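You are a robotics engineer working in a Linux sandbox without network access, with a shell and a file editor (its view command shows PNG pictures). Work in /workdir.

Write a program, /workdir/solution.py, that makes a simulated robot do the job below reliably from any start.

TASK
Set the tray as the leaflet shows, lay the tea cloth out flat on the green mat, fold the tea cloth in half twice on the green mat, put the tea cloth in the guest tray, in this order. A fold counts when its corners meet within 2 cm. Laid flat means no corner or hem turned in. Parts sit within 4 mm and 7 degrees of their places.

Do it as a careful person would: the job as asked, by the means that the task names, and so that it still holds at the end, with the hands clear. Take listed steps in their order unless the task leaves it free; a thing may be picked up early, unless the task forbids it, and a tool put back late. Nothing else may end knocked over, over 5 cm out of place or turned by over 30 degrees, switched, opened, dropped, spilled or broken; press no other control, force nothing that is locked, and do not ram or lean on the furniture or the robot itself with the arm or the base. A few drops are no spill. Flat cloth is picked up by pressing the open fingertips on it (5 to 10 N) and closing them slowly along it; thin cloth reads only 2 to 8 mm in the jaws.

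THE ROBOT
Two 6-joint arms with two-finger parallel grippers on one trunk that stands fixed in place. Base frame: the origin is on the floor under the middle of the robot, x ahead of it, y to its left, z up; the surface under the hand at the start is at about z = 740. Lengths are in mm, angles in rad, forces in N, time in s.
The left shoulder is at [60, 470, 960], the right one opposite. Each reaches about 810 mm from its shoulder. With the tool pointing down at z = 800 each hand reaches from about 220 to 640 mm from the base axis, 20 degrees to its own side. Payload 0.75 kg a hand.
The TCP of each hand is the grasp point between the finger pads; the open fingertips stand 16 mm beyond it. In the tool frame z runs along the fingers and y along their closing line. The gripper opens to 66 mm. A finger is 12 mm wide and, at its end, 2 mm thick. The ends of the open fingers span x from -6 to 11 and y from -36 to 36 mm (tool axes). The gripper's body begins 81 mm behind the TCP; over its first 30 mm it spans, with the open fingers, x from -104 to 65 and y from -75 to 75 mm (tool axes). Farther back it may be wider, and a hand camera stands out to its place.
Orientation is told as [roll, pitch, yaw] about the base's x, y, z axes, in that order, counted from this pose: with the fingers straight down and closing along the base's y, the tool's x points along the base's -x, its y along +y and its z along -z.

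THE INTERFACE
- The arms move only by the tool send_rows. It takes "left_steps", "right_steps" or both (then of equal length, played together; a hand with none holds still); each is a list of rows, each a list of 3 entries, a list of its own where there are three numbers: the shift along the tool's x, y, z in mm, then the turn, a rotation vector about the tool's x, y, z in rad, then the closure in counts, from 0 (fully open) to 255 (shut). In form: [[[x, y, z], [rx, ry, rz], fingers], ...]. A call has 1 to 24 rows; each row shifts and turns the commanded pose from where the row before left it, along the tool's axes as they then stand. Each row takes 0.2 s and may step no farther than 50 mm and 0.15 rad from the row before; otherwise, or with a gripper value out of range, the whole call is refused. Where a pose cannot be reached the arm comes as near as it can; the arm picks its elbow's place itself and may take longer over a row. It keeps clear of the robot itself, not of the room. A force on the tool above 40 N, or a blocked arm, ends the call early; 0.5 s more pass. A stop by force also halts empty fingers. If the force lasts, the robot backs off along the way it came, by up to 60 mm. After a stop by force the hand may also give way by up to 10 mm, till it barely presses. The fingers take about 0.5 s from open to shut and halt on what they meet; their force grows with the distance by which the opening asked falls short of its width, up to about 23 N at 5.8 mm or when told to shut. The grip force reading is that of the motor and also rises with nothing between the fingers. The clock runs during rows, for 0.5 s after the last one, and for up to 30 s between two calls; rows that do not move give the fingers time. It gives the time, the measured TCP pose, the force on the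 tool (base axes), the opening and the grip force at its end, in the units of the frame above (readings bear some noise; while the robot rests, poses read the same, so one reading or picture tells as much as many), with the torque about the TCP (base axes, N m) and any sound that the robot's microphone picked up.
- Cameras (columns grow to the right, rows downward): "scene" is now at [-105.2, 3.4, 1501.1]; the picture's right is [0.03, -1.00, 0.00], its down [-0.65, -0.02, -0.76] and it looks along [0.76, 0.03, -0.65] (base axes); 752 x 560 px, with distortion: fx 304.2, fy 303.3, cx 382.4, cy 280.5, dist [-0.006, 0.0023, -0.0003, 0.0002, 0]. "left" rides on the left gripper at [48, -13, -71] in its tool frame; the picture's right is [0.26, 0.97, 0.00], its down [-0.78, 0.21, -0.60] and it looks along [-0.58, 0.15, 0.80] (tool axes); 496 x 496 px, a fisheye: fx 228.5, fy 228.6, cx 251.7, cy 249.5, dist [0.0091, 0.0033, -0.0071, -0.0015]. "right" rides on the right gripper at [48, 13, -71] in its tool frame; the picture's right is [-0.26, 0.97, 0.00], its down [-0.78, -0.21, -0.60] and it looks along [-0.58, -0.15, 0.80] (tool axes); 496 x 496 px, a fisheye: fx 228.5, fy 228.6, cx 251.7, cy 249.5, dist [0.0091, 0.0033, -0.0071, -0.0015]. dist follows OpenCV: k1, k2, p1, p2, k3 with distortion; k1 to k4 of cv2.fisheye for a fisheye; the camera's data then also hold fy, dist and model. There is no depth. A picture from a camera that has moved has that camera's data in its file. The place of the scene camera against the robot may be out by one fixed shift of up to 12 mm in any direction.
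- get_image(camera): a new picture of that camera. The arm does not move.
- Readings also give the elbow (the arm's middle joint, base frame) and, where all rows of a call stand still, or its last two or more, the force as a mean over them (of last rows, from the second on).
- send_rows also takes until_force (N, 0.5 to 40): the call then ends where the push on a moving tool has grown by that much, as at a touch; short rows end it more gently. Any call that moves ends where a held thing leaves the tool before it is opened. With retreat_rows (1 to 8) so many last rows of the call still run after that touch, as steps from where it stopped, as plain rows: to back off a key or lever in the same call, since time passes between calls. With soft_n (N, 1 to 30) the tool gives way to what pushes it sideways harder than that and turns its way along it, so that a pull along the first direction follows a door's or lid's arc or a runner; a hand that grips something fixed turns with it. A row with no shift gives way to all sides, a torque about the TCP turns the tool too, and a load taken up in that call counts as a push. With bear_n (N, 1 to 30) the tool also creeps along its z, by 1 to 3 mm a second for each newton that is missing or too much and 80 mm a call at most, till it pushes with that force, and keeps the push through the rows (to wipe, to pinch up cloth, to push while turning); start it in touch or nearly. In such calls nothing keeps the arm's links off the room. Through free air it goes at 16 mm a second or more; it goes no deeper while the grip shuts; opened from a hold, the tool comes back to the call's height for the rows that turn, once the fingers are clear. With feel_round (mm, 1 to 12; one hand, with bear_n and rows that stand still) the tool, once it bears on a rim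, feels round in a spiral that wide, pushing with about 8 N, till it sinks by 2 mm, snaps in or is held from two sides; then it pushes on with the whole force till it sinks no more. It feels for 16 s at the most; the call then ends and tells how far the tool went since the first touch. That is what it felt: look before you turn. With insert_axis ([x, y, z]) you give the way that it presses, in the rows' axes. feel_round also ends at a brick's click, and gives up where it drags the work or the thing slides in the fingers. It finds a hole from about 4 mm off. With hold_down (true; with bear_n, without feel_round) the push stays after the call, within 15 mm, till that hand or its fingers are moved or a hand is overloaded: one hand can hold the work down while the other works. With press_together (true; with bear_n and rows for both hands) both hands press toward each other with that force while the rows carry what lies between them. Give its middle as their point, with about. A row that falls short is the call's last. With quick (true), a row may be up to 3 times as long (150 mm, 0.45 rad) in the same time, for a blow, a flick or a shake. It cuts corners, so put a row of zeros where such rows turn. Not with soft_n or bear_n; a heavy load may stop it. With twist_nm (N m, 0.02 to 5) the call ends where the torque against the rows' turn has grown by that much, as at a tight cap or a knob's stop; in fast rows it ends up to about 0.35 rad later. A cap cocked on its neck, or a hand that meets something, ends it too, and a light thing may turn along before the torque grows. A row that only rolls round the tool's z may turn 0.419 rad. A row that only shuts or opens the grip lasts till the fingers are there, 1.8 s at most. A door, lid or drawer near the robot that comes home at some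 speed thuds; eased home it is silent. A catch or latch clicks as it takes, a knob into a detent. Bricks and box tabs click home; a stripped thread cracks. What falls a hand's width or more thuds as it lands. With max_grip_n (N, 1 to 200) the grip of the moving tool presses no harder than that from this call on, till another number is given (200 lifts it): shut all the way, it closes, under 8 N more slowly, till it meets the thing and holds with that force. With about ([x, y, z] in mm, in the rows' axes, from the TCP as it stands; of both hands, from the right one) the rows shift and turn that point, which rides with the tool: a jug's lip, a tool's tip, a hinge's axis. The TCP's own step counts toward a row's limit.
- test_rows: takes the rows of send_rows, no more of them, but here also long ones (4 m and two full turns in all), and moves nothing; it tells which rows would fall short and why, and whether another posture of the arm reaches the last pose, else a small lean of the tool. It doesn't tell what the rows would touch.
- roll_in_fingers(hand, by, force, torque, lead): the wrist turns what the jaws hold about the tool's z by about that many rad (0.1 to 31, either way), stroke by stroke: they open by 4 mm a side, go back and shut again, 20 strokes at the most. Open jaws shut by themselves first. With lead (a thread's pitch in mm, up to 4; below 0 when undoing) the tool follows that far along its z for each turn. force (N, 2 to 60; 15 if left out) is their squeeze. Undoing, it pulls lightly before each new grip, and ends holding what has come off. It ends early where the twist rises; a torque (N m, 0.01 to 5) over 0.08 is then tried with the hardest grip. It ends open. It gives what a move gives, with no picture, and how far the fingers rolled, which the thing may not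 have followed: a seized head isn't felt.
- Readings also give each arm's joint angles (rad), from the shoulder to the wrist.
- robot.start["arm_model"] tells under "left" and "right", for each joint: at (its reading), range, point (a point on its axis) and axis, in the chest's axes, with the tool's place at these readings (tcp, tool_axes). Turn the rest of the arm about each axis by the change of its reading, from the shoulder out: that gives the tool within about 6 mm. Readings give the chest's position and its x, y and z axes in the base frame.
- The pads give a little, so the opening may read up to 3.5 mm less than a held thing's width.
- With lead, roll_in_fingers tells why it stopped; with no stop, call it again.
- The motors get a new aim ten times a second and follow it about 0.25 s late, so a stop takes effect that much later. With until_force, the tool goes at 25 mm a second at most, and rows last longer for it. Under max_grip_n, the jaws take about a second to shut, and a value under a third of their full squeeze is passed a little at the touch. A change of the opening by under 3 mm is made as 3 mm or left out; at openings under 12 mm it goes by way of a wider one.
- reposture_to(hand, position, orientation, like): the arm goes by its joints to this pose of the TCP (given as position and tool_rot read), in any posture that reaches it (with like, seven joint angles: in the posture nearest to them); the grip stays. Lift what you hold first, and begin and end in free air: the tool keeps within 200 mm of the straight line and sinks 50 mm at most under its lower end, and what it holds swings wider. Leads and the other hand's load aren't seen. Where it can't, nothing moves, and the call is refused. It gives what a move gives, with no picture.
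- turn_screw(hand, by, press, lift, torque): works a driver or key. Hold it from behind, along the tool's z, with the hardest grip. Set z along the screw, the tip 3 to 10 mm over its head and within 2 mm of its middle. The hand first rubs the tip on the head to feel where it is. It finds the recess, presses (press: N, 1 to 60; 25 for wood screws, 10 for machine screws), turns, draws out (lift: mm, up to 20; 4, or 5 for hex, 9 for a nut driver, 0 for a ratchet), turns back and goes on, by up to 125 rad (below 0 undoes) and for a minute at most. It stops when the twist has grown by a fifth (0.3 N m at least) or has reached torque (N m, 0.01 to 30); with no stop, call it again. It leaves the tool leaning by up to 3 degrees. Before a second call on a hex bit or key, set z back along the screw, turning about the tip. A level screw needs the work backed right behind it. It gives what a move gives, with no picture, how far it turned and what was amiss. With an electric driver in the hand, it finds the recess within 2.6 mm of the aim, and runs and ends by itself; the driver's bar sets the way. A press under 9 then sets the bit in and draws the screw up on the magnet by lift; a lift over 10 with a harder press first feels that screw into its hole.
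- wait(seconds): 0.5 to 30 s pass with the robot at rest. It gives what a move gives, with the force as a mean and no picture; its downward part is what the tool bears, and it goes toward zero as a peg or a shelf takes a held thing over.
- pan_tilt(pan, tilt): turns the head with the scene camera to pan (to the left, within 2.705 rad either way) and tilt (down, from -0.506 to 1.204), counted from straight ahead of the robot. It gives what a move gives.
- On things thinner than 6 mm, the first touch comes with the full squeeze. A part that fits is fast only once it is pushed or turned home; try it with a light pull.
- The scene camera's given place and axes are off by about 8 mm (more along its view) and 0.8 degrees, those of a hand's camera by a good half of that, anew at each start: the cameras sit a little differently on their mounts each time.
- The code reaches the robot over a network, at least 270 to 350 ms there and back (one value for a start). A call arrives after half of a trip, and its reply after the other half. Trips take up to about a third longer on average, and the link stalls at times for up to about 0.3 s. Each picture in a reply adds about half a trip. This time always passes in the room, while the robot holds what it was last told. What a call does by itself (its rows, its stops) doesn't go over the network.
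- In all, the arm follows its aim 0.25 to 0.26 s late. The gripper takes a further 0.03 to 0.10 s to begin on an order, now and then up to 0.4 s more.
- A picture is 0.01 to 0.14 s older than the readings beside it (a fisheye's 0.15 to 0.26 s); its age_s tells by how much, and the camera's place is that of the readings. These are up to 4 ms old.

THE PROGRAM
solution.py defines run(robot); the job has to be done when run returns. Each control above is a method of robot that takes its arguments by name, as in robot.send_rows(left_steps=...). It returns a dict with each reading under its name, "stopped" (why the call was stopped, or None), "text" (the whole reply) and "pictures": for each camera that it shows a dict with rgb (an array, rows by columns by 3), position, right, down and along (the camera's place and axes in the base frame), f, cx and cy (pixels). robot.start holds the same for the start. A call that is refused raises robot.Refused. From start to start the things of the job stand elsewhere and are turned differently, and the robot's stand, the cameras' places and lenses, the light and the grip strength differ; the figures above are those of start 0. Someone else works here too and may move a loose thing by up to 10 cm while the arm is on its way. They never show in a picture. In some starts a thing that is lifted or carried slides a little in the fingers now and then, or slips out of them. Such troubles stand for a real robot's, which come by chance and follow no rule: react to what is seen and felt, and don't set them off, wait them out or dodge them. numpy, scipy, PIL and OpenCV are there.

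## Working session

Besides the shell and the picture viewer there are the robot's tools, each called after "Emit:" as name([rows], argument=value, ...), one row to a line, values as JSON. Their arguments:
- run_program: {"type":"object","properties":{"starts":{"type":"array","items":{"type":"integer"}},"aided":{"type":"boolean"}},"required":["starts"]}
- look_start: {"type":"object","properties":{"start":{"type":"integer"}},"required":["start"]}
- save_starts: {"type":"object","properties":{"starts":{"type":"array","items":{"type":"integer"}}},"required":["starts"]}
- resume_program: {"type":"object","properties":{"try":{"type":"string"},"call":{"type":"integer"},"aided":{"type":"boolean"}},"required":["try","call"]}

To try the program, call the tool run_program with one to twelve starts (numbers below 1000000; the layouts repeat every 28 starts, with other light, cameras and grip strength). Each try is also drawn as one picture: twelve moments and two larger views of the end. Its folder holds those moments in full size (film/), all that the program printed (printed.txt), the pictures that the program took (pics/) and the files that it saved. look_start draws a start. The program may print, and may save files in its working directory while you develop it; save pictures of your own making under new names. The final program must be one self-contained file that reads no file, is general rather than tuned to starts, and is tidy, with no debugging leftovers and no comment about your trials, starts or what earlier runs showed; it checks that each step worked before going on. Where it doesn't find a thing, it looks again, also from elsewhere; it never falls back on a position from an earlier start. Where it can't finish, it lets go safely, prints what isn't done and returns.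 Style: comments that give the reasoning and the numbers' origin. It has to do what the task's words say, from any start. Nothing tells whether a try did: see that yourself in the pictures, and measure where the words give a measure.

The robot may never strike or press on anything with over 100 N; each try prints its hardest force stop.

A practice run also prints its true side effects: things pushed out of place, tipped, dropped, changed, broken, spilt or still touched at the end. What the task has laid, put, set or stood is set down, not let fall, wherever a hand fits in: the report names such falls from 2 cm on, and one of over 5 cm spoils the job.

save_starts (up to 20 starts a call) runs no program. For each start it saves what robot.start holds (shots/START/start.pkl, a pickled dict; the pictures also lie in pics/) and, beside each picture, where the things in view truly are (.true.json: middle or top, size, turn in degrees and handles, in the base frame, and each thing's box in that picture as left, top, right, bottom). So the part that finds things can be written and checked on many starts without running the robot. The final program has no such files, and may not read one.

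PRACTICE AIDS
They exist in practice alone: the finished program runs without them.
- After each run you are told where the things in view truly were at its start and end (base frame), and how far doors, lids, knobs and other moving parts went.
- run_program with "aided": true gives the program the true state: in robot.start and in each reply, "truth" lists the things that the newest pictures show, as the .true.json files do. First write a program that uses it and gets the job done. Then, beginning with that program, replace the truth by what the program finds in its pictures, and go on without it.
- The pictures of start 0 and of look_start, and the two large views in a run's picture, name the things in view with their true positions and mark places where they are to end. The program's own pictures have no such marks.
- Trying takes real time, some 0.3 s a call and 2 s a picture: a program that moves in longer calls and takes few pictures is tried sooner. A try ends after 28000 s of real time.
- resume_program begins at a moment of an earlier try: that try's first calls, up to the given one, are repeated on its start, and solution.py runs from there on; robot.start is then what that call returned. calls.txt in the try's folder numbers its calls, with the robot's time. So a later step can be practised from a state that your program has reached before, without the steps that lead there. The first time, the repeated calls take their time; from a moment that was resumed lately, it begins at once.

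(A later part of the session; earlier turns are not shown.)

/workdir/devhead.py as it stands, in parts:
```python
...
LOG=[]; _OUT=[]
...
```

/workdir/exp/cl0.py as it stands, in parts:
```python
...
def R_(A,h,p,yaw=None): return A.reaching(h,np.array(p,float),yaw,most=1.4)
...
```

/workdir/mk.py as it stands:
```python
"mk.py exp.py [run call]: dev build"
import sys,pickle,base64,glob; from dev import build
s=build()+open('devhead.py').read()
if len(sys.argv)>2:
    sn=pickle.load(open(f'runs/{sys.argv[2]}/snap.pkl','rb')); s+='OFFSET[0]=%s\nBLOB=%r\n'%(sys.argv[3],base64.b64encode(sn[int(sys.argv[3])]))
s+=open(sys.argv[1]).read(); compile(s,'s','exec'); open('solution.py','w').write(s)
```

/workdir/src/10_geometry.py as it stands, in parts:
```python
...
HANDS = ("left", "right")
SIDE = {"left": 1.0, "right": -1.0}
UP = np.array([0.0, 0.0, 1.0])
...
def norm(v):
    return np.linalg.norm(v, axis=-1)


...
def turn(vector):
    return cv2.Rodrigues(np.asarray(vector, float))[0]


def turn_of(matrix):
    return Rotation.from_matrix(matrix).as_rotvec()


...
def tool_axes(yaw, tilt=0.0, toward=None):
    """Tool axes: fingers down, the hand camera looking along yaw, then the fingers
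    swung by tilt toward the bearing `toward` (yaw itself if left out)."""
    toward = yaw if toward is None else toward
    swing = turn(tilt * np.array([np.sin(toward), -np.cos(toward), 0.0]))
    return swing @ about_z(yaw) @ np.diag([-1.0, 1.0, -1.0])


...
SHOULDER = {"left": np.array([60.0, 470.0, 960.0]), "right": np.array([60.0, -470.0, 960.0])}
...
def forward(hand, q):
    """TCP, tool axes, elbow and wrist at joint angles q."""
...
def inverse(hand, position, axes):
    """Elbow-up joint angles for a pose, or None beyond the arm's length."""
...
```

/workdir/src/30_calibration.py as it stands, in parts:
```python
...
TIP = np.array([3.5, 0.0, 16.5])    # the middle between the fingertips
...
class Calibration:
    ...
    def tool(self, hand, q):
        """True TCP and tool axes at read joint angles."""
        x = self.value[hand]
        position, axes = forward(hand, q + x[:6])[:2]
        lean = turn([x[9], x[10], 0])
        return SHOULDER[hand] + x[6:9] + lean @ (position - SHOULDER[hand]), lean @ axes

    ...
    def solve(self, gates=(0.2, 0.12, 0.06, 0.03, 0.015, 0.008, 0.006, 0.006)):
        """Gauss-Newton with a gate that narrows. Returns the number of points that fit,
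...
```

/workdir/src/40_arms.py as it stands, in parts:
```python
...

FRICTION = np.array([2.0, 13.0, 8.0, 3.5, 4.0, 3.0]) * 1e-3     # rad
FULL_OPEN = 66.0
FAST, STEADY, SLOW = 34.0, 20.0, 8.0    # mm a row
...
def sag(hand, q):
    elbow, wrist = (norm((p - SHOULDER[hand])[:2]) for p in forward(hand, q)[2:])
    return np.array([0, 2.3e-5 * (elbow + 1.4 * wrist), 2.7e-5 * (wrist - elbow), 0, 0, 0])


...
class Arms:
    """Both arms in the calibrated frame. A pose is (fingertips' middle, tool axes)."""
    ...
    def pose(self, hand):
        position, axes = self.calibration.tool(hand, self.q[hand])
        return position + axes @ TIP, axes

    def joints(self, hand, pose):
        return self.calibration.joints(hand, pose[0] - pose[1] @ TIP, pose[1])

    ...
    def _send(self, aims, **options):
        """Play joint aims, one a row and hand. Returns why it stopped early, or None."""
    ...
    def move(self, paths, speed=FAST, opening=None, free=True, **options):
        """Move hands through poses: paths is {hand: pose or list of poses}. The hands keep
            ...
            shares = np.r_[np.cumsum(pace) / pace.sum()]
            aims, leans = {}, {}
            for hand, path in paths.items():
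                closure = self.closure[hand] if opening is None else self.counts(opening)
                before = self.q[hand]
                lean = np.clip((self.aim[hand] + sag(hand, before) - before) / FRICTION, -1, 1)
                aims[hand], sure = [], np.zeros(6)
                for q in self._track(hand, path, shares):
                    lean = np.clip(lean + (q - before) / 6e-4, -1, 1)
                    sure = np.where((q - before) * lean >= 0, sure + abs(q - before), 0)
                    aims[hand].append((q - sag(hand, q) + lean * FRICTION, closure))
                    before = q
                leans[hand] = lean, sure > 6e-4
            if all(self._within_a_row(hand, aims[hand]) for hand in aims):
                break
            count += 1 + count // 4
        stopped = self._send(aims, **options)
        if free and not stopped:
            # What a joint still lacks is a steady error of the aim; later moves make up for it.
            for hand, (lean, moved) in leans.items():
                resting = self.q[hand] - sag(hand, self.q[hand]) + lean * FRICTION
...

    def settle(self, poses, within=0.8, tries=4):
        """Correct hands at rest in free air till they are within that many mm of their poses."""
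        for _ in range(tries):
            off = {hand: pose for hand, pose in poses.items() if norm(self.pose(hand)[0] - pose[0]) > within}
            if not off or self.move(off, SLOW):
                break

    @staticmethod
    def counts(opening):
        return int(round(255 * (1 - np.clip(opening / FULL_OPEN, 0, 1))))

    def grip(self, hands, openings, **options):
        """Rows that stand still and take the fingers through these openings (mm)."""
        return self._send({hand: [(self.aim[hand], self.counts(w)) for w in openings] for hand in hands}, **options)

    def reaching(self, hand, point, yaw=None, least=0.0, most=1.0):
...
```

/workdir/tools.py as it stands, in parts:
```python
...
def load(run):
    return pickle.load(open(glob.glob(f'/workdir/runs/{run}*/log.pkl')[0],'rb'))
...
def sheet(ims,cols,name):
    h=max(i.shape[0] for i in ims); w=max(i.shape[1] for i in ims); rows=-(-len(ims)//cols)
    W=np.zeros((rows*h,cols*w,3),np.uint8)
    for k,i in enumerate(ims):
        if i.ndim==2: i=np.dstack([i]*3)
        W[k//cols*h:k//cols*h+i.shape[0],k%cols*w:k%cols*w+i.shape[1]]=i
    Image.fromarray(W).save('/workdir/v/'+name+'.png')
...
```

View /workdir/v/a.png

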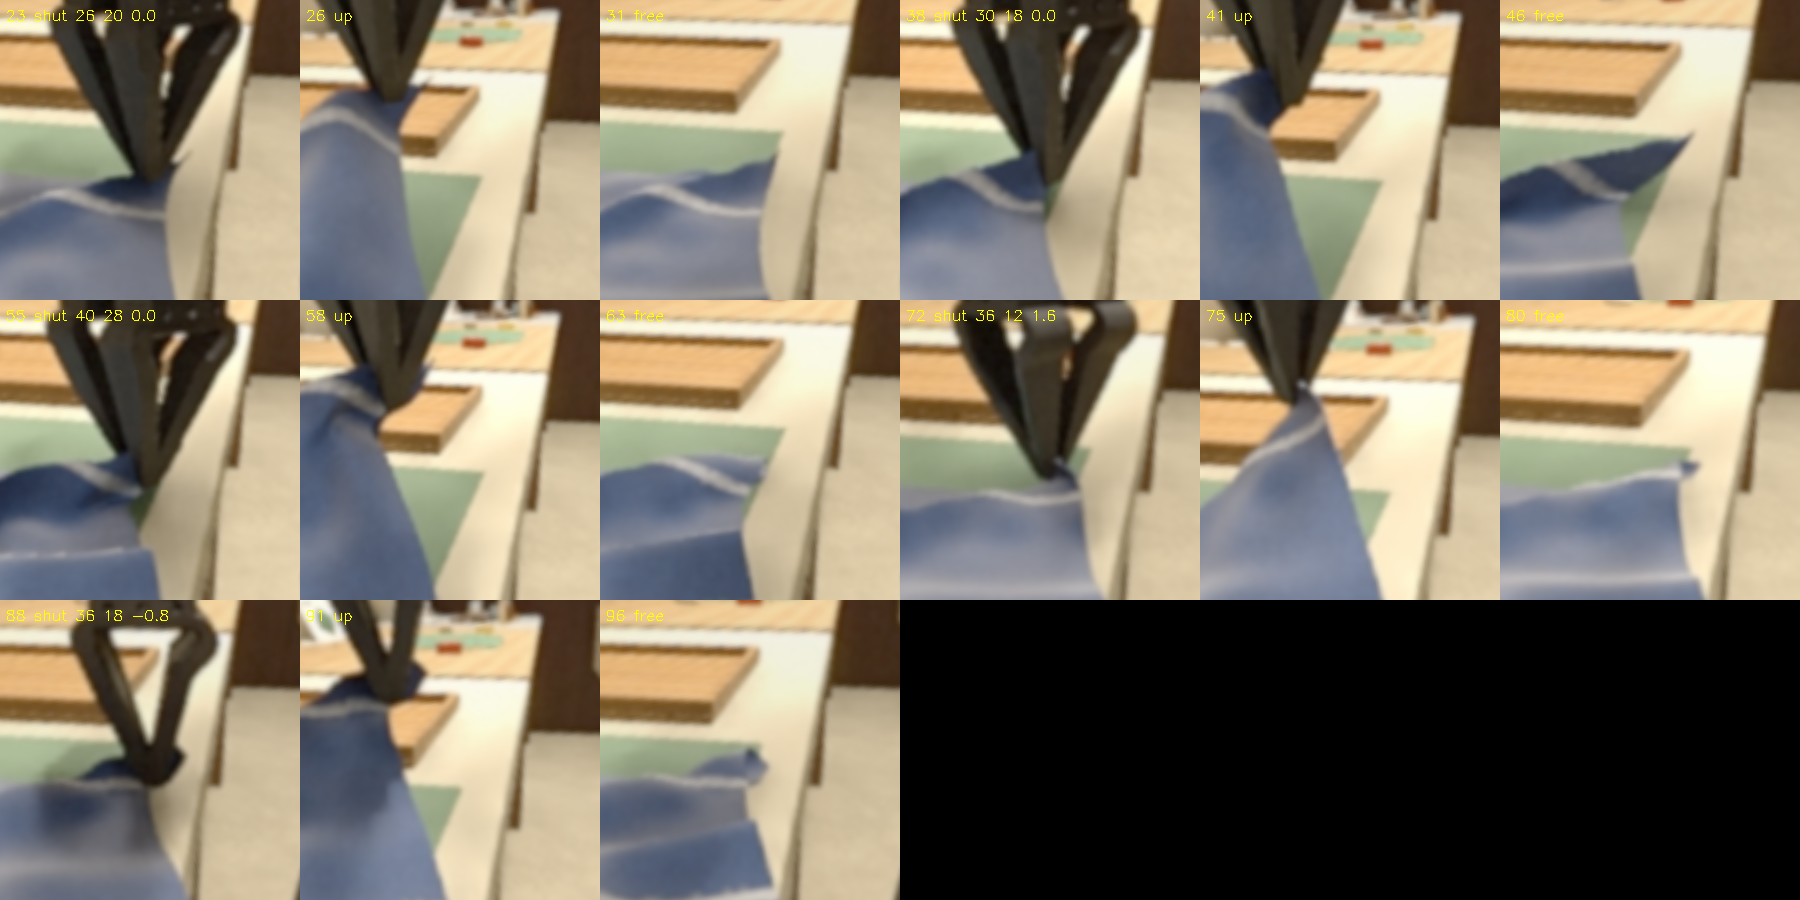

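```bash
cd /workdir && cat exp/cl0.py > exp/e14.py; cat >> exp/e14.py <<'E'
@harness
def run(robot):
    A=Arms(robot); D=[]
    for poses in ({'left':(np.array([330.,300,900]),tool_axes(-.5)),'right':(np.array([570.,-370,850]),tool_axes(0.))},{'left':R_(A,'left',[570,0,800]),'right':(np.array([330.,-200,790]),tool_axes(.8))}):
        A.move(poses,free=False); base=dict(A.aim); 
        q0={h:A.joints(h,poses[h])-sag(h,A.q[h]) for h in HANDS}
        seq=list(np.arange(1.2,2.01,.2))+list(np.arange(1.8,-2.01,-.2))+list(np.arange(-1.8,2.01,.2))+[-1.5,1.2,-1.1,1.5,-2,2,-3,3,-1,1,0]
        for s in seq:
            A._send({h:[(q0[h]+s*FRICTION,0)] for h in HANDS}); D.append((s,{h:(A.q[h]-q0[h]-sag(h,A.q[h]))/FRICTION for h in HANDS},dict(A.force)))
    _pk.dump(D,open('D.pkl','wb'))
E
python3 mk.py exp/e14.py
```

```text
(no output)
```

Emit:
run_program(starts=[14,3,20], aided=true)

```text
start 14: the program ran to its end; ended at 63 s after 53 calls; force stops 0; side effects: none; picture: runs/020_start14/film.png
truly, at the start (base frame, mm): drip bowl middle [545.0, 394.0, 755.0], turned 175.0 degrees; tea mug middle [604.0, 204.0, 777.0], turned -75.0 degrees; tea infuser middle [726.0, 281.0, 764.0], turned 142.0 degrees; mug lid middle [609.0, 306.0, 754.0], turned -152.0 degrees; tea cloth middle [392.0, 307.0, 760.0], its own corners [[312.0, 383.0, 750.0], [327.0, 214.0, 749.0], [462.0, 222.0, 745.0], [467.0, 399.0, 745.0]], 32% lying open; green mat top [465.0, -70.0, 740.0], turned -90.0 degrees; tray top [413.0, -400.0, 746.0], turned -90.0 degrees; bamboo basket middle [394.0, 307.0, 755.0], turned -87.0 degrees
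truly, at the end (base frame, mm): drip bowl middle [545.0, 394.0, 755.0], turned 175.0 degrees; tea mug middle [604.0, 204.0, 777.0], turned -75.0 degrees; tea infuser middle [726.0, 281.0, 764.0], turned 142.0 degrees; mug lid middle [609.0, 306.0, 754.0], turned -152.0 degrees; tea cloth middle [392.0, 307.0, 760.0], its own corners [[312.0, 383.0, 750.0], [327.0, 214.0, 749.0], [462.0, 222.0, 745.0], [467.0, 399.0, 745.0]], 32% lying open; green mat top [465.0, -70.0, 740.0], turned -90.0 degrees; tray top [413.0, -400.0, 746.0], turned -90.0 degrees; guest tray middle [460.0, -400.0, 748.0], turned 180.0 degrees; bamboo basket middle [394.0, 307.0, 755.0], turned -87.0 degrees; guest tray leaflet middle [794.0, -75.0, 873.0], turned -93.0 degrees
    r=getattr(s._r,n)(**k); LOG.append((n,k,r))
           ~~~~~~~~~~~~^^
Refused: row 1 steps farther than a row can; nothing moved

start 3: the program ran to its end; ended at 58 s after 53 calls; force stops 0; side effects: none; picture: runs/020_start3/film.png
truly, at the start (base frame, mm): drip bowl middle [553.0, 397.0, 755.0], turned 155.0 degrees; tea mug middle [676.0, 148.0, 777.0], turned 90.0 degrees; tea infuser middle [548.0, 145.0, 764.0], turned -12.0 degrees; mug lid middle [628.0, 264.0, 754.0], turned 179.0 degrees; tea cloth middle [368.0, 229.0, 760.0], its own corners [[285.0, 303.0, 750.0], [307.0, 134.0, 749.0], [441.0, 147.0, 745.0], [439.0, 325.0, 745.0]], 32% lying open; green mat top [465.0, -70.0, 740.0], turned -90.0 degrees; tray top [413.0, -400.0, 746.0], turned -90.0 degrees; bamboo basket middle [369.0, 230.0, 755.0], turned -85.0 degrees; guest tray middle [460.0, -400.0, 748.0], turned 180.0 degrees
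truly, at the end (base frame, mm): drip bowl middle [553.0, 397.0, 755.0], turned 155.0 degrees; tea mug middle [676.0, 148.0, 777.0], turned 90.0 degrees; tea infuser middle [548.0, 145.0, 764.0], turned -12.0 degrees; mug lid middle [628.0, 264.0, 754.0], turned 179.0 degrees; tea cloth middle [368.0, 229.0, 760.0], its own corners [[285.0, 303.0, 750.0], [307.0, 134.0, 749.0], [441.0, 147.0, 745.0], [439.0, 325.0, 745.0]], 32% lying open; green mat top [465.0, -70.0, 740.0], turned -90.0 degrees; tray top [413.0, -400.0, 746.0], turned -90.0 degrees; guest tray middle [460.0, -400.0, 748.0], turned 180.0 degrees; bamboo basket middle [369.0, 230.0, 755.0], turned -85.0 degrees; guest tray leaflet middle [841.0, -116.0, 873.0], turned -87.0 degrees
    r=getattr(s._r,n)(**k); LOG.append((n,k,r))
           ~~~~~~~~~~~~^^
Refused: row 1 steps farther than a row can; nothing moved

start 20: the program ran to its end; ended at 60 s after 53 calls; force stops 0; side effects: none; picture: runs/020_start20/film.png
truly, at the start (base frame, mm): drip bowl middle [555.0, 184.0, 755.0], turned 179.0 degrees; tea mug middle [654.0, 319.0, 777.0], turned 11.0 degrees; tea infuser middle [678.0, 207.0, 764.0], turned -142.0 degrees; mug lid middle [576.0, 417.0, 754.0], turned -66.0 degrees; tea cloth middle [393.0, 310.0, 760.0], its own corners [[320.0, 394.0, 750.0], [319.0, 224.0, 749.0], [454.0, 219.0, 745.0], [476.0, 395.0, 745.0]], 31% lying open; green mat top [465.0, -70.0, 740.0], turned -90.0 degrees; tray top [413.0, -400.0, 746.0], turned -90.0 degrees; bamboo basket middle [394.0, 311.0, 755.0], turned -93.0 degrees; guest tray middle [460.0, -400.0, 748.0], turned -180.0 degrees
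truly, at the end (base frame, mm): drip bowl middle [555.0, 184.0, 755.0], turned 179.0 degrees; tea mug middle [654.0, 319.0, 777.0], turned 11.0 degrees; tea infuser middle [678.0, 207.0, 764.0], turned -142.0 degrees; mug lid middle [576.0, 417.0, 754.0], turned -66.0 degrees; tea cloth middle [393.0, 310.0, 760.0], its own corners [[320.0, 394.0, 750.0], [319.0, 224.0, 749.0], [454.0, 219.0, 745.0], [476.0, 395.0, 745.0]], 31% lying open; green mat top [465.0, -70.0, 740.0], turned -90.0 degrees; tray top [413.0, -400.0, 746.0], turned -90.0 degrees; guest tray middle [460.0, -400.0, 748.0], turned -180.0 degrees; bamboo basket middle [394.0, 311.0, 755.0], turned -93.0 degrees; guest tray leaflet middle [835.0, -50.0, 873.0], turned -90.0 degrees
    r=getattr(s._r,n)(**k); LOG.append((n,k,r))
           ~~~~~~~~~~~~^^
Refused: row 1 steps farther than a row can; nothing moved
```

```bash
cd /workdir && rm -f v/a.png; python3 - <<'E'
import pickle,glob,numpy as np,cv2
from tools import sheet
ims=[]
for h in ('left','right'):
  for half in (0,1):
    for j in range(6):
        im=np.full((260,260,3),255,np.uint8); cv2.line(im,(0,130),(260,130),(200,200,200)); cv2.line(im,(130,0),(130,260),(200,200,200))
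        for o in (-40,40): cv2.line(im,(o,260),(260+o,0),(220,220,220))
        for f,col in zip(sorted(glob.glob('runs/020*/D.pkl')),[(255,0,0),(0,150,0),(0,0,255)]):
            D=pickle.load(open(f,'rb')); n=len(D)//2; D=D[half*n:half*n+n]
            p=np.array([(130+40*s,130-40*q[h][j]) for s,q,_ in D]).astype(np.int32)
            cv2.polylines(im,[p[:-11]],False,col,1)
            for x in p[-11:]: cv2.circle(im,tuple(x.tolist()),2,col,-1)
        cv2.putText(im,f'{h} {half} j{j}',(3,15),0,.5,(0,0,0)); ims.append(im)
sheet(ims,6,'a')
E
```

```text
(no output)
```

View /workdir/v/a.png

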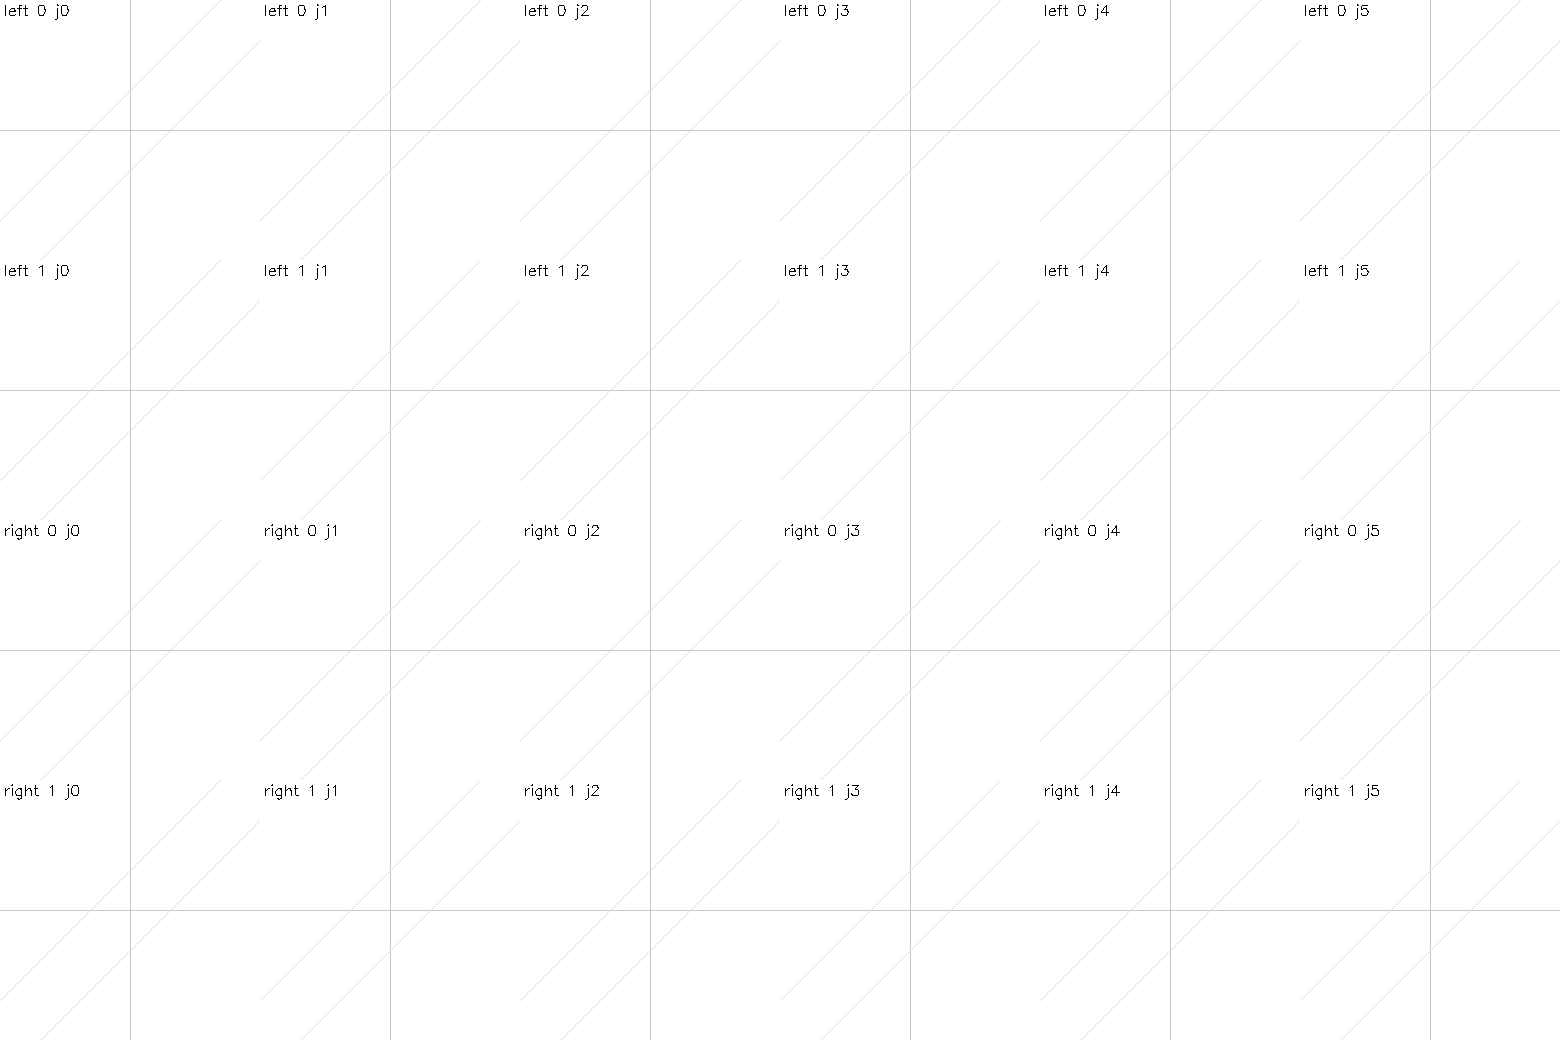

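```bash
cd /workdir && cat > chain.py <<'E'
import numpy as np,dev,pickle
from scipy.spatial.transform import Rotation
S=dev.ns()
def chain(L,h):
    "(index, aim, q, force) after every send_rows; start command is taken as measured less sag"
    def Q(r): return S.inverse(h,np.array(r[h+'_position'],float),Rotation.from_euler('xyz',r[h+'_tool_rot']).as_matrix()@S.tool_axes(0.))
    q=Q(L[0][2]); p,R=S.forward(h,q-S.sag(h,q))[:2]; out=[]
    for i,(n,k,r) in enumerate(L):
        if n!='send_rows': continue
        for sh,tw,_ in k.get(h+'_steps',[]): p=p+R@sh; R=R@S.turn(tw)
        out.append((i,S.inverse(h,p,R),Q(r),np.array(r[h+'_contact_force'])))
    return out
E
python3 - <<'E'
from chain import *; import glob,cv2; from tools import sheet
ims=[]
for h in ('left','right'):
    Cs=[chain(pickle.load(open(f,'rb')),h)[1:] for f in sorted(glob.glob('runs/020*/log.pkl'))]
    for j in range(6):
        im=np.full((300,260,3),255,np.uint8); cv2.line(im,(0,150),(260,150),(200,200,200)); cv2.line(im,(130,0),(130,300),(200,200,200))
        for o in (-40,40): cv2.line(im,(o,280),(260+o,20),(220,220,220))
        for C,col in zip(Cs,[(255,0,0),(0,150,0),(0,0,255)]):
            a=np.array([c[1] for c in C]); q=np.array([c[2]-S.sag(h,c[2]) for c in C]); a0=(a[:45].max(0)+a[:45].min(0))/2
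            p=np.c_[130+40*(a-a0)[:,j]/S.FRICTION[j],150-40*(q-a0)[:,j]/S.FRICTION[j]].astype(np.int32)
            cv2.polylines(im,[p[:45]],False,col,1)
            for x in p[45:]: cv2.circle(im,tuple(x.tolist()),2,col,-1)
        cv2.putText(im,f'{h} j{j}',(3,15),0,.5,(0,0,0)); ims.append(im)
sheet(ims,6,'a')
E
```

```text
(no output)
```

View /workdir/v/a.png

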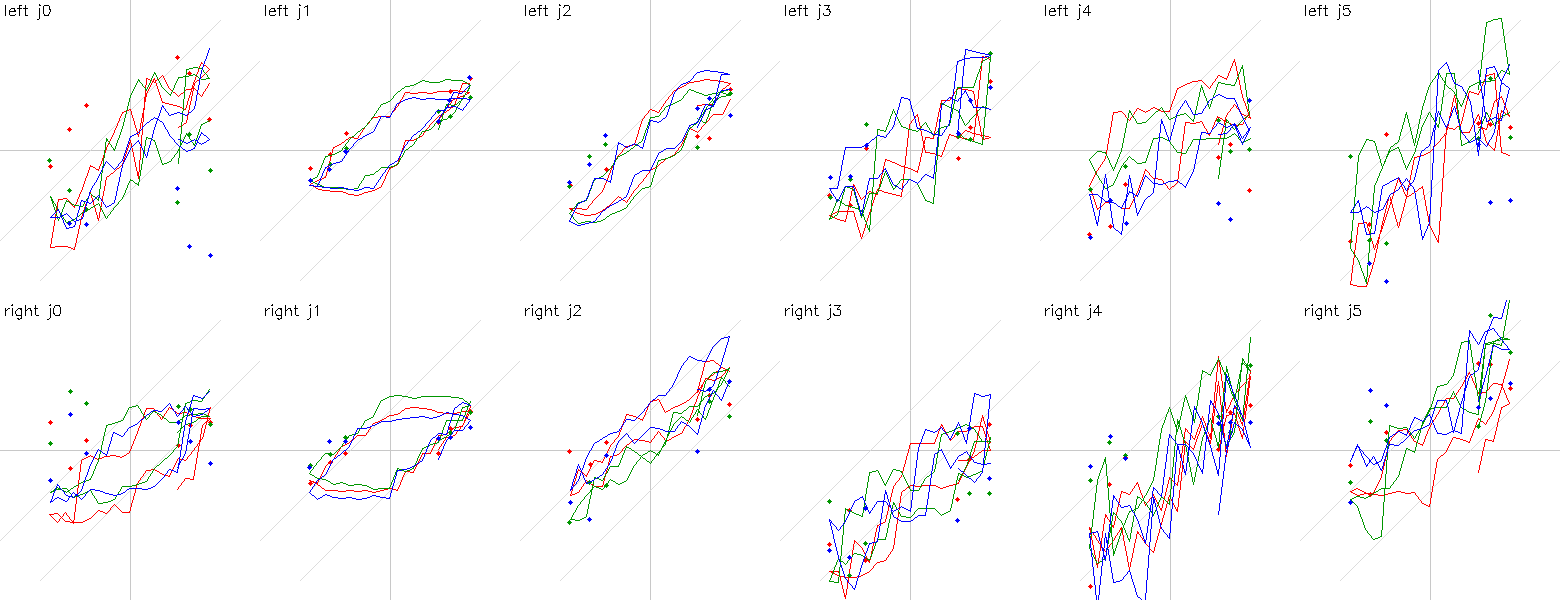

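```bash
cd /workdir && cat exp/cl0.py > exp/e15.py; cat >> exp/e15.py <<'E'
@harness
def run(robot):
    FRICTION[:]=1e-7
    A=Arms(robot); rng=np.random.default_rng(int(robot.start['pictures']['scene']['f']*100))
    for k in range(9):
        pts={h:np.array([rng.uniform(300,560),SIDE[h]*rng.uniform(130,400),rng.uniform(880,900)]) for h in HANDS}; yaw={h:rng.uniform(-1,1) for h in HANDS}
        for dz,sp in ((50,FAST),(0,SLOW),(-15,SLOW)):
            if dz==50: base={h:R_(A,h,pts[h]+UP*dz,yaw[h]) for h in HANDS}
            A.move({h:(pts[h]+UP*dz+(rng.normal(0,3,3) if dz<0 else 0),base[h][1]) for h in HANDS},sp,free=False)
            for i in range(2): A.grip(HANDS,[66])
E
python3 mk.py exp/e15.py
```

```text
(no output)
```

Emit:
run_program(starts=[14,3,20])

```text
start 14: the program ran to its end; ended at 134 s after 81 calls; force stops 0; side effects: none; picture: runs/021_start14/film.png
truly, at the start (base frame, mm): drip bowl middle [545.0, 394.0, 755.0], turned 175.0 degrees; tea mug middle [604.0, 204.0, 777.0], turned -75.0 degrees; tea infuser middle [726.0, 281.0, 764.0], turned 142.0 degrees; mug lid middle [609.0, 306.0, 754.0], turned -152.0 degrees; tea cloth middle [392.0, 307.0, 760.0], its own corners [[312.0, 383.0, 750.0], [327.0, 214.0, 749.0], [462.0, 222.0, 745.0], [467.0, 399.0, 745.0]], 32% lying open; green mat top [465.0, -70.0, 740.0], turned -90.0 degrees; tray top [413.0, -400.0, 746.0], turned -90.0 degrees; bamboo basket middle [394.0, 307.0, 755.0], turned -87.0 degrees
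truly, at the end (base frame, mm): drip bowl middle [545.0, 394.0, 755.0], turned 175.0 degrees; tea mug middle [604.0, 204.0, 777.0], turned -75.0 degrees; tea infuser middle [726.0, 281.0, 764.0], turned 142.0 degrees; mug lid middle [609.0, 306.0, 754.0], turned -152.0 degrees; tea cloth middle [392.0, 307.0, 760.0], its own corners [[312.0, 383.0, 750.0], [327.0, 214.0, 749.0], [462.0, 222.0, 745.0], [467.0, 399.0, 745.0]], 32% lying open; green mat top [465.0, -70.0, 740.0], turned -90.0 degrees; tray top [413.0, -400.0, 746.0], turned -90.0 degrees; bamboo basket middle [394.0, 307.0, 755.0], turned -87.0 degrees; guest tray middle [460.0, -400.0, 748.0], turned 180.0 degrees

start 3: the program ran to its end; ended at 124 s after 81 calls; force stops 0; side effects: none; picture: runs/021_start3/film.png
truly, at the start (base frame, mm): drip bowl middle [553.0, 397.0, 755.0], turned 155.0 degrees; tea mug middle [676.0, 148.0, 777.0], turned 90.0 degrees; tea infuser middle [548.0, 145.0, 764.0], turned -12.0 degrees; mug lid middle [628.0, 264.0, 754.0], turned 179.0 degrees; tea cloth middle [368.0, 229.0, 760.0], its own corners [[285.0, 303.0, 750.0], [307.0, 134.0, 749.0], [441.0, 147.0, 745.0], [439.0, 325.0, 745.0]], 32% lying open; green mat top [465.0, -70.0, 740.0], turned -90.0 degrees; tray top [413.0, -400.0, 746.0], turned -90.0 degrees; bamboo basket middle [369.0, 230.0, 755.0], turned -85.0 degrees; guest tray middle [460.0, -400.0, 748.0], turned 180.0 degrees
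truly, at the end (base frame, mm): drip bowl middle [553.0, 397.0, 755.0], turned 155.0 degrees; tea mug middle [676.0, 148.0, 777.0], turned 90.0 degrees; tea infuser middle [548.0, 145.0, 764.0], turned -12.0 degrees; mug lid middle [628.0, 264.0, 754.0], turned 179.0 degrees; tea cloth middle [368.0, 229.0, 760.0], its own corners [[285.0, 303.0, 750.0], [307.0, 134.0, 749.0], [441.0, 147.0, 745.0], [439.0, 325.0, 745.0]], 32% lying open; green mat top [465.0, -70.0, 740.0], turned -90.0 degrees; tray top [413.0, -400.0, 746.0], turned -90.0 degrees; bamboo basket middle [369.0, 230.0, 755.0], turned -85.0 degrees; guest tray middle [460.0, -400.0, 748.0], turned 180.0 degrees; guest tray leaflet middle [841.0, -116.0, 873.0], turned -87.0 degrees

start 20: the program ran to its end; ended at 126 s after 81 calls; force stops 0; side effects: none; picture: runs/021_start20/film.png
truly, at the start (base frame, mm): drip bowl middle [555.0, 184.0, 755.0], turned 179.0 degrees; tea mug middle [654.0, 319.0, 777.0], turned 11.0 degrees; tea infuser middle [678.0, 207.0, 764.0], turned -142.0 degrees; mug lid middle [576.0, 417.0, 754.0], turned -66.0 degrees; tea cloth middle [393.0, 310.0, 760.0], its own corners [[320.0, 394.0, 750.0], [319.0, 224.0, 749.0], [454.0, 219.0, 745.0], [476.0, 395.0, 745.0]], 31% lying open; green mat top [465.0, -70.0, 740.0], turned -90.0 degrees; tray top [413.0, -400.0, 746.0], turned -90.0 degrees; bamboo basket middle [394.0, 311.0, 755.0], turned -93.0 degrees; guest tray middle [460.0, -400.0, 748.0], turned -180.0 degrees
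truly, at the end (base frame, mm): drip bowl middle [555.0, 184.0, 755.0], turned 179.0 degrees; tea mug middle [654.0, 319.0, 777.0], turned 11.0 degrees; tea infuser middle [678.0, 207.0, 764.0], turned -142.0 degrees; mug lid middle [576.0, 417.0, 754.0], turned -66.0 degrees; tea cloth middle [393.0, 310.0, 760.0], its own corners [[320.0, 394.0, 750.0], [319.0, 224.0, 749.0], [454.0, 219.0, 745.0], [476.0, 395.0, 745.0]], 31% lying open; green mat top [465.0, -70.0, 740.0], turned -90.0 degrees; tray top [413.0, -400.0, 746.0], turned -90.0 degrees; bamboo basket middle [394.0, 311.0, 755.0], turned -93.0 degrees; guest tray middle [460.0, -400.0, 748.0], turned -180.0 degrees; guest tray leaflet middle [835.0, -50.0, 873.0], turned -90.0 degrees
```

```bash
cd /workdir && rm -f v/a.png; python3 - <<'E'
from chain import *; import glob,cv2; from tools import sheet
np.set_printoptions(precision=1,suppress=True,linewidth=200)
R=[]
for f in sorted(glob.glob('runs/021*/log.pkl')):
  L=pickle.load(open(f,'rb'))
  for h in ('left','right'):
    C=chain(L,h); mv=[k for k,c in enumerate(C) if k>0 and k+2<len(C) and len(L[c[0]][1][h+'_steps'])>1 and len(L[C[k+1][0]][1][h+'_steps'])==1]
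    for n,k in enumerate(mv):
        d=C[k][1]-C[k-1][1]
        R.append((f,h,d,[C[k+i][1]-C[k+i][2]+S.sag(h,C[k][2]) for i in range(3)],C[k][2],np.abs([s[0] for s in L[C[k][0]][1][h+'_steps']]).max()))
d=np.array([r[2] for r in R])*1e3; e=np.array([r[3] for r in R])*1e3; fast=np.array([r[5] for r in R])>10
ims=[]
for t in (0,2):
  for j in range(6):
    im=np.full((260,260,3),255,np.uint8); cv2.line(im,(0,130),(260,130),(200,200,200)); cv2.line(im,(130,0),(130,260),(200,200,200))
    for o in (-10,-5,5,10): cv2.line(im,(0,130-7*o),(260,130-7*o),(230,230,230))
    for a,b,f in zip(d[:,j],e[:,t,j],fast): cv2.circle(im,(int(130+24*np.arcsinh(a/8)),int(130-7*b)),2,(255,0,0) if f else (0,0,255),-1)
    ims.append(im)
sheet(ims,6,'a')
for j in range(6):
  for name,m in (('fast',fast),('slow',~fast)):
    m=m&(abs(d[:,j])>[8,30,15,10,10,10][j]); out=[]
    for t in range(3):
        X=np.c_[np.sign(d[m,j]),np.ones(m.sum())]; c=np.linalg.lstsq(X,e[m,t,j],rcond=None)[0]; out.append(np.r_[c,np.std(e[m,t,j]-X@c)])
    print(j,name,m.sum(),*out)
E
```

```text
0 fast 30 [ 3.5 -1.1  2.1] [ 3.3 -1.   2.2] [ 3.1 -1.   2.2]
0 slow 37 [ 2.5 -0.5  2.2] [ 2.3 -0.4  2.1] [ 2.2 -0.4  2.1]
1 fast 36 [13.4 -1.3  4.4] [12.9 -1.1  4.3] [12.5 -1.2  4.3]
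1 slow 72 [12.4 -3.4  4. ] [11.7 -3.2  4. ] [11.3 -3.1  4.1]
2 fast 35 [10.9 -4.5  5.9] [ 9.7 -4.4  5.7] [ 9.1 -4.   5.6]
2 slow 109 [ 8.5 -4.   4.3] [ 7.5 -3.8  4.3] [ 6.9 -3.7  4.3]
3 fast 0 [ 0.  0. nan] [ 0.  0. nan] [ 0.  0. nan]
3 slow 0 [ 0.  0. nan] [ 0.  0. nan] [ 0.  0. nan]
4 fast 33 [4.2 1.9 4.7] [3.8 1.9 4.4] [3.7 1.4 4.4]
4 slow 119 [3.7 1.4 4.5] [3.1 1.2 4.5] [2.9 1.3 4.4]
5 fast 31 [ 3.8 -2.6  3.6] [ 3.3 -2.6  4.1] [ 3.4 -2.5  4. ]
5 slow 30 [ 1.7 -1.6  4.8] [ 1.6 -1.7  4.4] [ 1.7 -1.7  4.3]
numpy/_core/_methods.py:222: RuntimeWarning: Degrees of freedom <= 0 for slice
  ret = _var(a, axis=axis, dtype=dtype, out=out, ddof=ddof,
numpy/_core/_methods.py:180: RuntimeWarning: invalid value encountered in divide
  arrmean = um.true_divide(arrmean, div, out=arrmean,
numpy/_core/_methods.py:214: RuntimeWarning: invalid value encountered in scalar divide
  ret = ret.dtype.type(ret / rcount)
```

View /workdir/v/a.png

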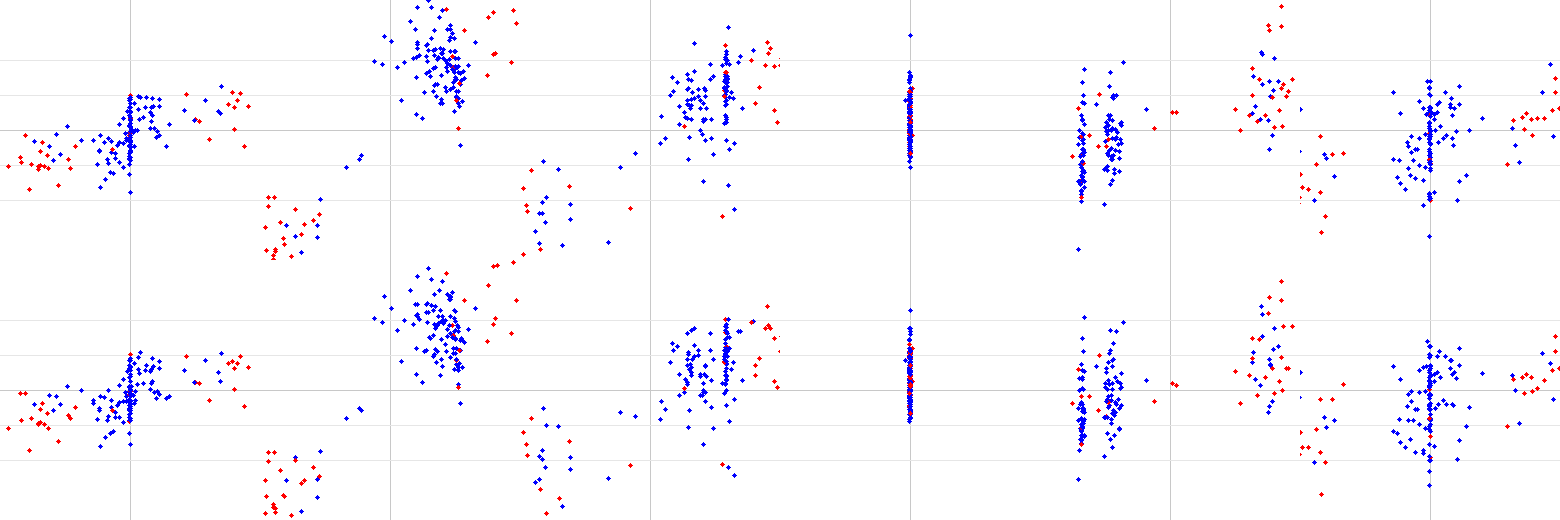

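```bash
cd /workdir && python3 - <<'E'
from chain import *; import glob
np.set_printoptions(precision=1,suppress=True,linewidth=220)
R={}
for f in sorted(glob.glob('runs/021*/log.pkl')):
  L=pickle.load(open(f,'rb'))
  for h in ('left','right'):
    C=chain(L,h); e=np.array([c[1]-c[2]+S.sag(h,c[2]) for c in C])*1e3; d=np.diff(np.array([c[1] for c in C]),axis=0,prepend=[C[0][1]])*1e3
    R[f,h]=e,d,np.array([c[2] for c in C]),h
    if 'start14' in f and h=='left': print(e[:27,3]); print(e[:27,0]); print(d[:27,0])
for j in range(6):
    X=[];Y=[]
    for n,(e,d,q,h) in enumerate(R.values()):
        for k in range(3,len(e),3):
            if j==3 or abs(d[k,j])>[8,30,20,0,10,10][j]:
                el,wr=(S.norm((p-S.SHOULDER[h])[:2]) for p in S.forward(h,q[k])[2:]); s=np.sign(d[k,j])*(j!=3)
                g=[0,(el+1.4*wr-800)/200,(wr-el-280)/30,0,0,0][j]
                X.append(np.r_[s,g,s*g,np.eye(6)[n]]); Y.append(e[k,j])
    X=np.array(X);Y=np.array(Y); c=np.linalg.lstsq(X,Y,rcond=None)[0]; print(j,len(Y),c,np.std(Y-X@c))
E
```

```text
[-1.8 -3.9 -3.9 -1.4 -0.2 -0.2  0.6  0.6  0.6 -1.5 -1.  -1.  -1.4 -2.5 -2.5 -1.4 -1.4 -1.4 -0.8 -0.8 -1.6 -0.5 -1.3  0.8 -1.1 -1.1 -1.9]
[-1.  -0.8 -0.5 -1.2 -1.9 -1.8  0.2 -0.  -0.3  1.5  1.3  1.1  1.4  1.7  2.3 -3.1 -3.  -2.9 -4.2 -4.1 -3.7 -2.3 -2.  -3.   2.5  2.4  2.6]
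[  0.    0.    0.   -0.    0.    0.    9.5   0.    0.   61.    0.    0.    0.    0.    0.  -13.1   0.    0.  -51.2   0.    0.   -0.    0.    0.    7.6   0.    0. ]
0 67 [ 3.  -0.   0.  -1.2 -0.4 -0.4  0.2  0.4 -3. ] 1.921770063938135
1 108 [14.3  0.9  3.6 -1.2 -3.5 -5.3 -6.3 -0.4 -2.1] 2.1976607006052653
2 131 [ 7.9 -4.4  2.1 -5.1 -4.3 -1.  -0.1 -4.9 -4.1] 4.454178495361497
3 156 [ 0.   0.   0.   0.1  4.1  0.8  1.6 -1.6  4.6] 2.159521825078379
4 152 [ 3.9  0.   0.   3.8  0.7  1.8 -1.1  2.8  1.7] 4.249289983669547
5 61 [ 2.7  0.   0.  -0.5 -2.5 -3.6 -0.8  1.3 -7.2] 3.4367720697945012
```

```bash
cd /workdir && python3 - <<'E'
s=open('src/40_arms.py').read()
s=s.replace('''FRICTION = np.array([2.0, 13.0, 8.0, 3.5, 4.0, 3.0]) * 1e-3     # rad
''','''FRICTION = np.array([2.3, 12.5, 7.0, 2.5, 3.0, 2.5]) * 1e-3     # rad
TAKE_UP = np.array([2.0, 2.0, 5.0, 4.0, 4.0, 4.0]) * 1e-3       # travel over which it is added
''')
s=s.replace("(q - before) / 6e-4, -1, 1)","(q - before) / TAKE_UP, -1, 1)").replace("lean, sure > 6e-4","lean, sure > 2 * TAKE_UP")
a=s.index("    def settle("); b=s.index("    @staticmethod")
s=s[:a]+'''    def centre(self, targets, offset=np.zeros(3), within=0.7):
        """Bring the fingertips, or a point at that offset from them in the tool's axes, over
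        {hand: (x, y)}. Only the arm's foot and the wrist turn: they have little friction."""
        def spot(hand, q):
            position, axes = self.calibration.tool(hand, q)
            return (position + axes @ (TIP + offset))[:2]

        for _ in range(4):
            aims = {}
            for hand, target in targets.items():
                here = spot(hand, self.q[hand])
                if norm(target[:2] - here) > within:
                    joints = np.eye(6)[[0, 4]]
                    levers = np.array([spot(hand, self.q[hand] + 1e-3 * j) - here for j in joints]) / 1e-3
                    change = np.linalg.solve(levers.T, target[:2] - here) @ joints
                    aims[hand] = [(self.aim[hand] + np.clip(1.1 * change, -0.03, 0.03), self.closure[hand])]
            if not aims or self._send(aims):
                break

'''+s[b:]
open('src/40_arms.py','w').write(s)
E
cat exp/cl0.py > exp/e16.py; cat >> exp/e16.py <<'E'
@harness
def run(robot):
    A=Arms(robot); rng=np.random.default_rng(int(robot.start['pictures']['scene']['f']*100)); D=[]
    for k in range(8):
        pts={'left':np.array([rng.uniform(300,560),rng.uniform(130,400),850]),'right':np.array([rng.uniform(300,600),-rng.uniform(130,400),800])}; yaw={h:rng.uniform(-1,1) for h in HANDS}
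        base={h:R_(A,h,pts[h]+UP*60,yaw[h]) for h in HANDS}; e=[]
        def rec(dz): e.append([np.r_[A.pose(h)[0]-pts[h]-UP*dz,np.degrees(norm(turn_of(A.pose(h)[1]@base[h][1].T))),len(LOG)] for h in HANDS])
        A.move(base); rec(60)
        A.move({h:(pts[h]+UP*12,base[h][1]) for h in HANDS},12); rec(12)
        A.centre(pts); rec(12)
        A.move({h:(pts[h],A.pose(h)[1]) for h in HANDS},SLOW); rec(0)
        D.append(e)
    _pk.dump(D,open('D.pkl','wb'))
E
python3 mk.py exp/e16.py; cat > t_acc.py <<'E'
import glob,pickle,numpy as np,sys
np.set_printoptions(precision=1,suppress=True,linewidth=220)
D=np.concatenate([pickle.load(open(f,'rb')) for f in glob.glob(f'runs/{sys.argv[1]}*/D.pkl')])
for k in range(4):
    xy=np.hypot(D[:,k,:,0],D[:,k,:,1]).ravel(); z=D[:,k,:,2].ravel()
    print(k,'xy',np.percentile(xy,[50,90,100]),'z',np.percentile(z,[0,10,50,90,100]),'ang',np.percentile(D[:,k,:,3],[50,100]),'calls',(D[:,k,0,4]-D[:,k-1,0,4]).mean() if k else 0)
E
```

```text
(no output)
```

Emit:
run_program(starts=[14,3,20], aided=true)

```text
start 14: the program ran to its end; ended at 83 s after 50 calls; force stops 0; side effects: none; picture: runs/022_start14/film.png
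truly, at the start (base frame, mm): drip bowl middle [545.0, 394.0, 755.0], turned 175.0 degrees; tea mug middle [604.0, 204.0, 777.0], turned -75.0 degrees; tea infuser middle [726.0, 281.0, 764.0], turned 142.0 degrees; mug lid middle [609.0, 306.0, 754.0], turned -152.0 degrees; tea cloth middle [392.0, 307.0, 760.0], its own corners [[312.0, 383.0, 750.0], [327.0, 214.0, 749.0], [462.0, 222.0, 745.0], [467.0, 399.0, 745.0]], 32% lying open; green mat top [465.0, -70.0, 740.0], turned -90.0 degrees; tray top [413.0, -400.0, 746.0], turned -90.0 degrees; bamboo basket middle [394.0, 307.0, 755.0], turned -87.0 degrees
truly, at the end (base frame, mm): drip bowl middle [545.0, 394.0, 755.0], turned 175.0 degrees; tea mug middle [604.0, 204.0, 777.0], turned -75.0 degrees; tea infuser middle [726.0, 281.0, 764.0], turned 142.0 degrees; mug lid middle [609.0, 306.0, 754.0], turned -152.0 degrees; tea cloth middle [392.0, 307.0, 760.0], its own corners [[312.0, 383.0, 750.0], [327.0, 214.0, 749.0], [462.0, 222.0, 745.0], [467.0, 399.0, 745.0]], 32% lying open; green mat top [465.0, -70.0, 740.0], turned -90.0 degrees; tray top [413.0, -400.0, 746.0], turned -90.0 degrees; guest tray middle [460.0, -400.0, 748.0], turned 180.0 degrees; bamboo basket middle [394.0, 307.0, 755.0], turned -87.0 degrees; guest tray leaflet middle [794.0, -75.0, 873.0], turned -93.0 degrees

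start 3: the program ran to its end; ended at 84 s after 51 calls; force stops 0; side effects: none; picture: runs/022_start3/film.png
truly, at the start (base frame, mm): drip bowl middle [553.0, 397.0, 755.0], turned 155.0 degrees; tea mug middle [676.0, 148.0, 777.0], turned 90.0 degrees; tea infuser middle [548.0, 145.0, 764.0], turned -12.0 degrees; mug lid middle [628.0, 264.0, 754.0], turned 179.0 degrees; tea cloth middle [368.0, 229.0, 760.0], its own corners [[285.0, 303.0, 750.0], [307.0, 134.0, 749.0], [441.0, 147.0, 745.0], [439.0, 325.0, 745.0]], 32% lying open; green mat top [465.0, -70.0, 740.0], turned -90.0 degrees; tray top [413.0, -400.0, 746.0], turned -90.0 degrees; bamboo basket middle [369.0, 230.0, 755.0], turned -85.0 degrees; guest tray middle [460.0, -400.0, 748.0], turned 180.0 degrees
truly, at the end (base frame, mm): drip bowl middle [553.0, 397.0, 755.0], turned 155.0 degrees; tea mug middle [676.0, 148.0, 777.0], turned 90.0 degrees; tea infuser middle [548.0, 145.0, 764.0], turned -12.0 degrees; mug lid middle [628.0, 264.0, 754.0], turned 179.0 degrees; tea cloth middle [368.0, 229.0, 760.0], its own corners [[285.0, 303.0, 750.0], [307.0, 134.0, 749.0], [441.0, 147.0, 745.0], [439.0, 325.0, 745.0]], 32% lying open; green mat top [465.0, -70.0, 740.0], turned -90.0 degrees; tray top [413.0, -400.0, 746.0], turned -90.0 degrees; bamboo basket middle [369.0, 230.0, 755.0], turned -85.0 degrees; guest tray middle [460.0, -400.0, 748.0], turned 180.0 degrees

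start 20: the program ran to its end; ended at 89 s after 53 calls; force stops 0; side effects: none; picture: runs/022_start20/film.png
truly, at the start (base frame, mm): drip bowl middle [555.0, 184.0, 755.0], turned 179.0 degrees; tea mug middle [654.0, 319.0, 777.0], turned 11.0 degrees; tea infuser middle [678.0, 207.0, 764.0], turned -142.0 degrees; mug lid middle [576.0, 417.0, 754.0], turned -66.0 degrees; tea cloth middle [393.0, 310.0, 760.0], its own corners [[320.0, 394.0, 750.0], [319.0, 224.0, 749.0], [454.0, 219.0, 745.0], [476.0, 395.0, 745.0]], 31% lying open; green mat top [465.0, -70.0, 740.0], turned -90.0 degrees; tray top [413.0, -400.0, 746.0], turned -90.0 degrees; bamboo basket middle [394.0, 311.0, 755.0], turned -93.0 degrees; guest tray middle [460.0, -400.0, 748.0], turned -180.0 degrees
truly, at the end (base frame, mm): drip bowl middle [555.0, 184.0, 755.0], turned 179.0 degrees; tea mug middle [654.0, 319.0, 777.0], turned 11.0 degrees; tea infuser middle [678.0, 207.0, 764.0], turned -142.0 degrees; mug lid middle [576.0, 417.0, 754.0], turned -66.0 degrees; tea cloth middle [393.0, 310.0, 760.0], its own corners [[320.0, 394.0, 750.0], [319.0, 224.0, 749.0], [454.0, 219.0, 745.0], [476.0, 395.0, 745.0]], 31% lying open; green mat top [465.0, -70.0, 740.0], turned -90.0 degrees; tray top [413.0, -400.0, 746.0], turned -90.0 degrees; bamboo basket middle [394.0, 311.0, 755.0], turned -93.0 degrees; guest tray middle [460.0, -400.0, 748.0], turned -180.0 degrees; guest tray leaflet middle [835.0, -50.0, 873.0], turned -90.0 degrees
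```

```bash
cd /workdir && python3 t_acc.py 022
```

```text
0 xy [1.2 2.3 3.2] z [-4.6 -2.9 -0.2  2.   3.2] ang [0.4 0.9] calls 0
1 xy [1.  1.9 3.1] z [-2.9 -1.4  0.4  2.   4.2] ang [0.3 0.7] calls 1.0
2 xy [0.7 1.2 2.5] z [-5.1 -3.9 -2.1 -0.2  2.2] ang [0.4 0.7] calls 3.4166666666666665
3 xy [0.6 1.5 2.5] z [-4.7 -1.1 -0.1  1.1  2.8] ang [0.4 1.1] calls 1.0
```

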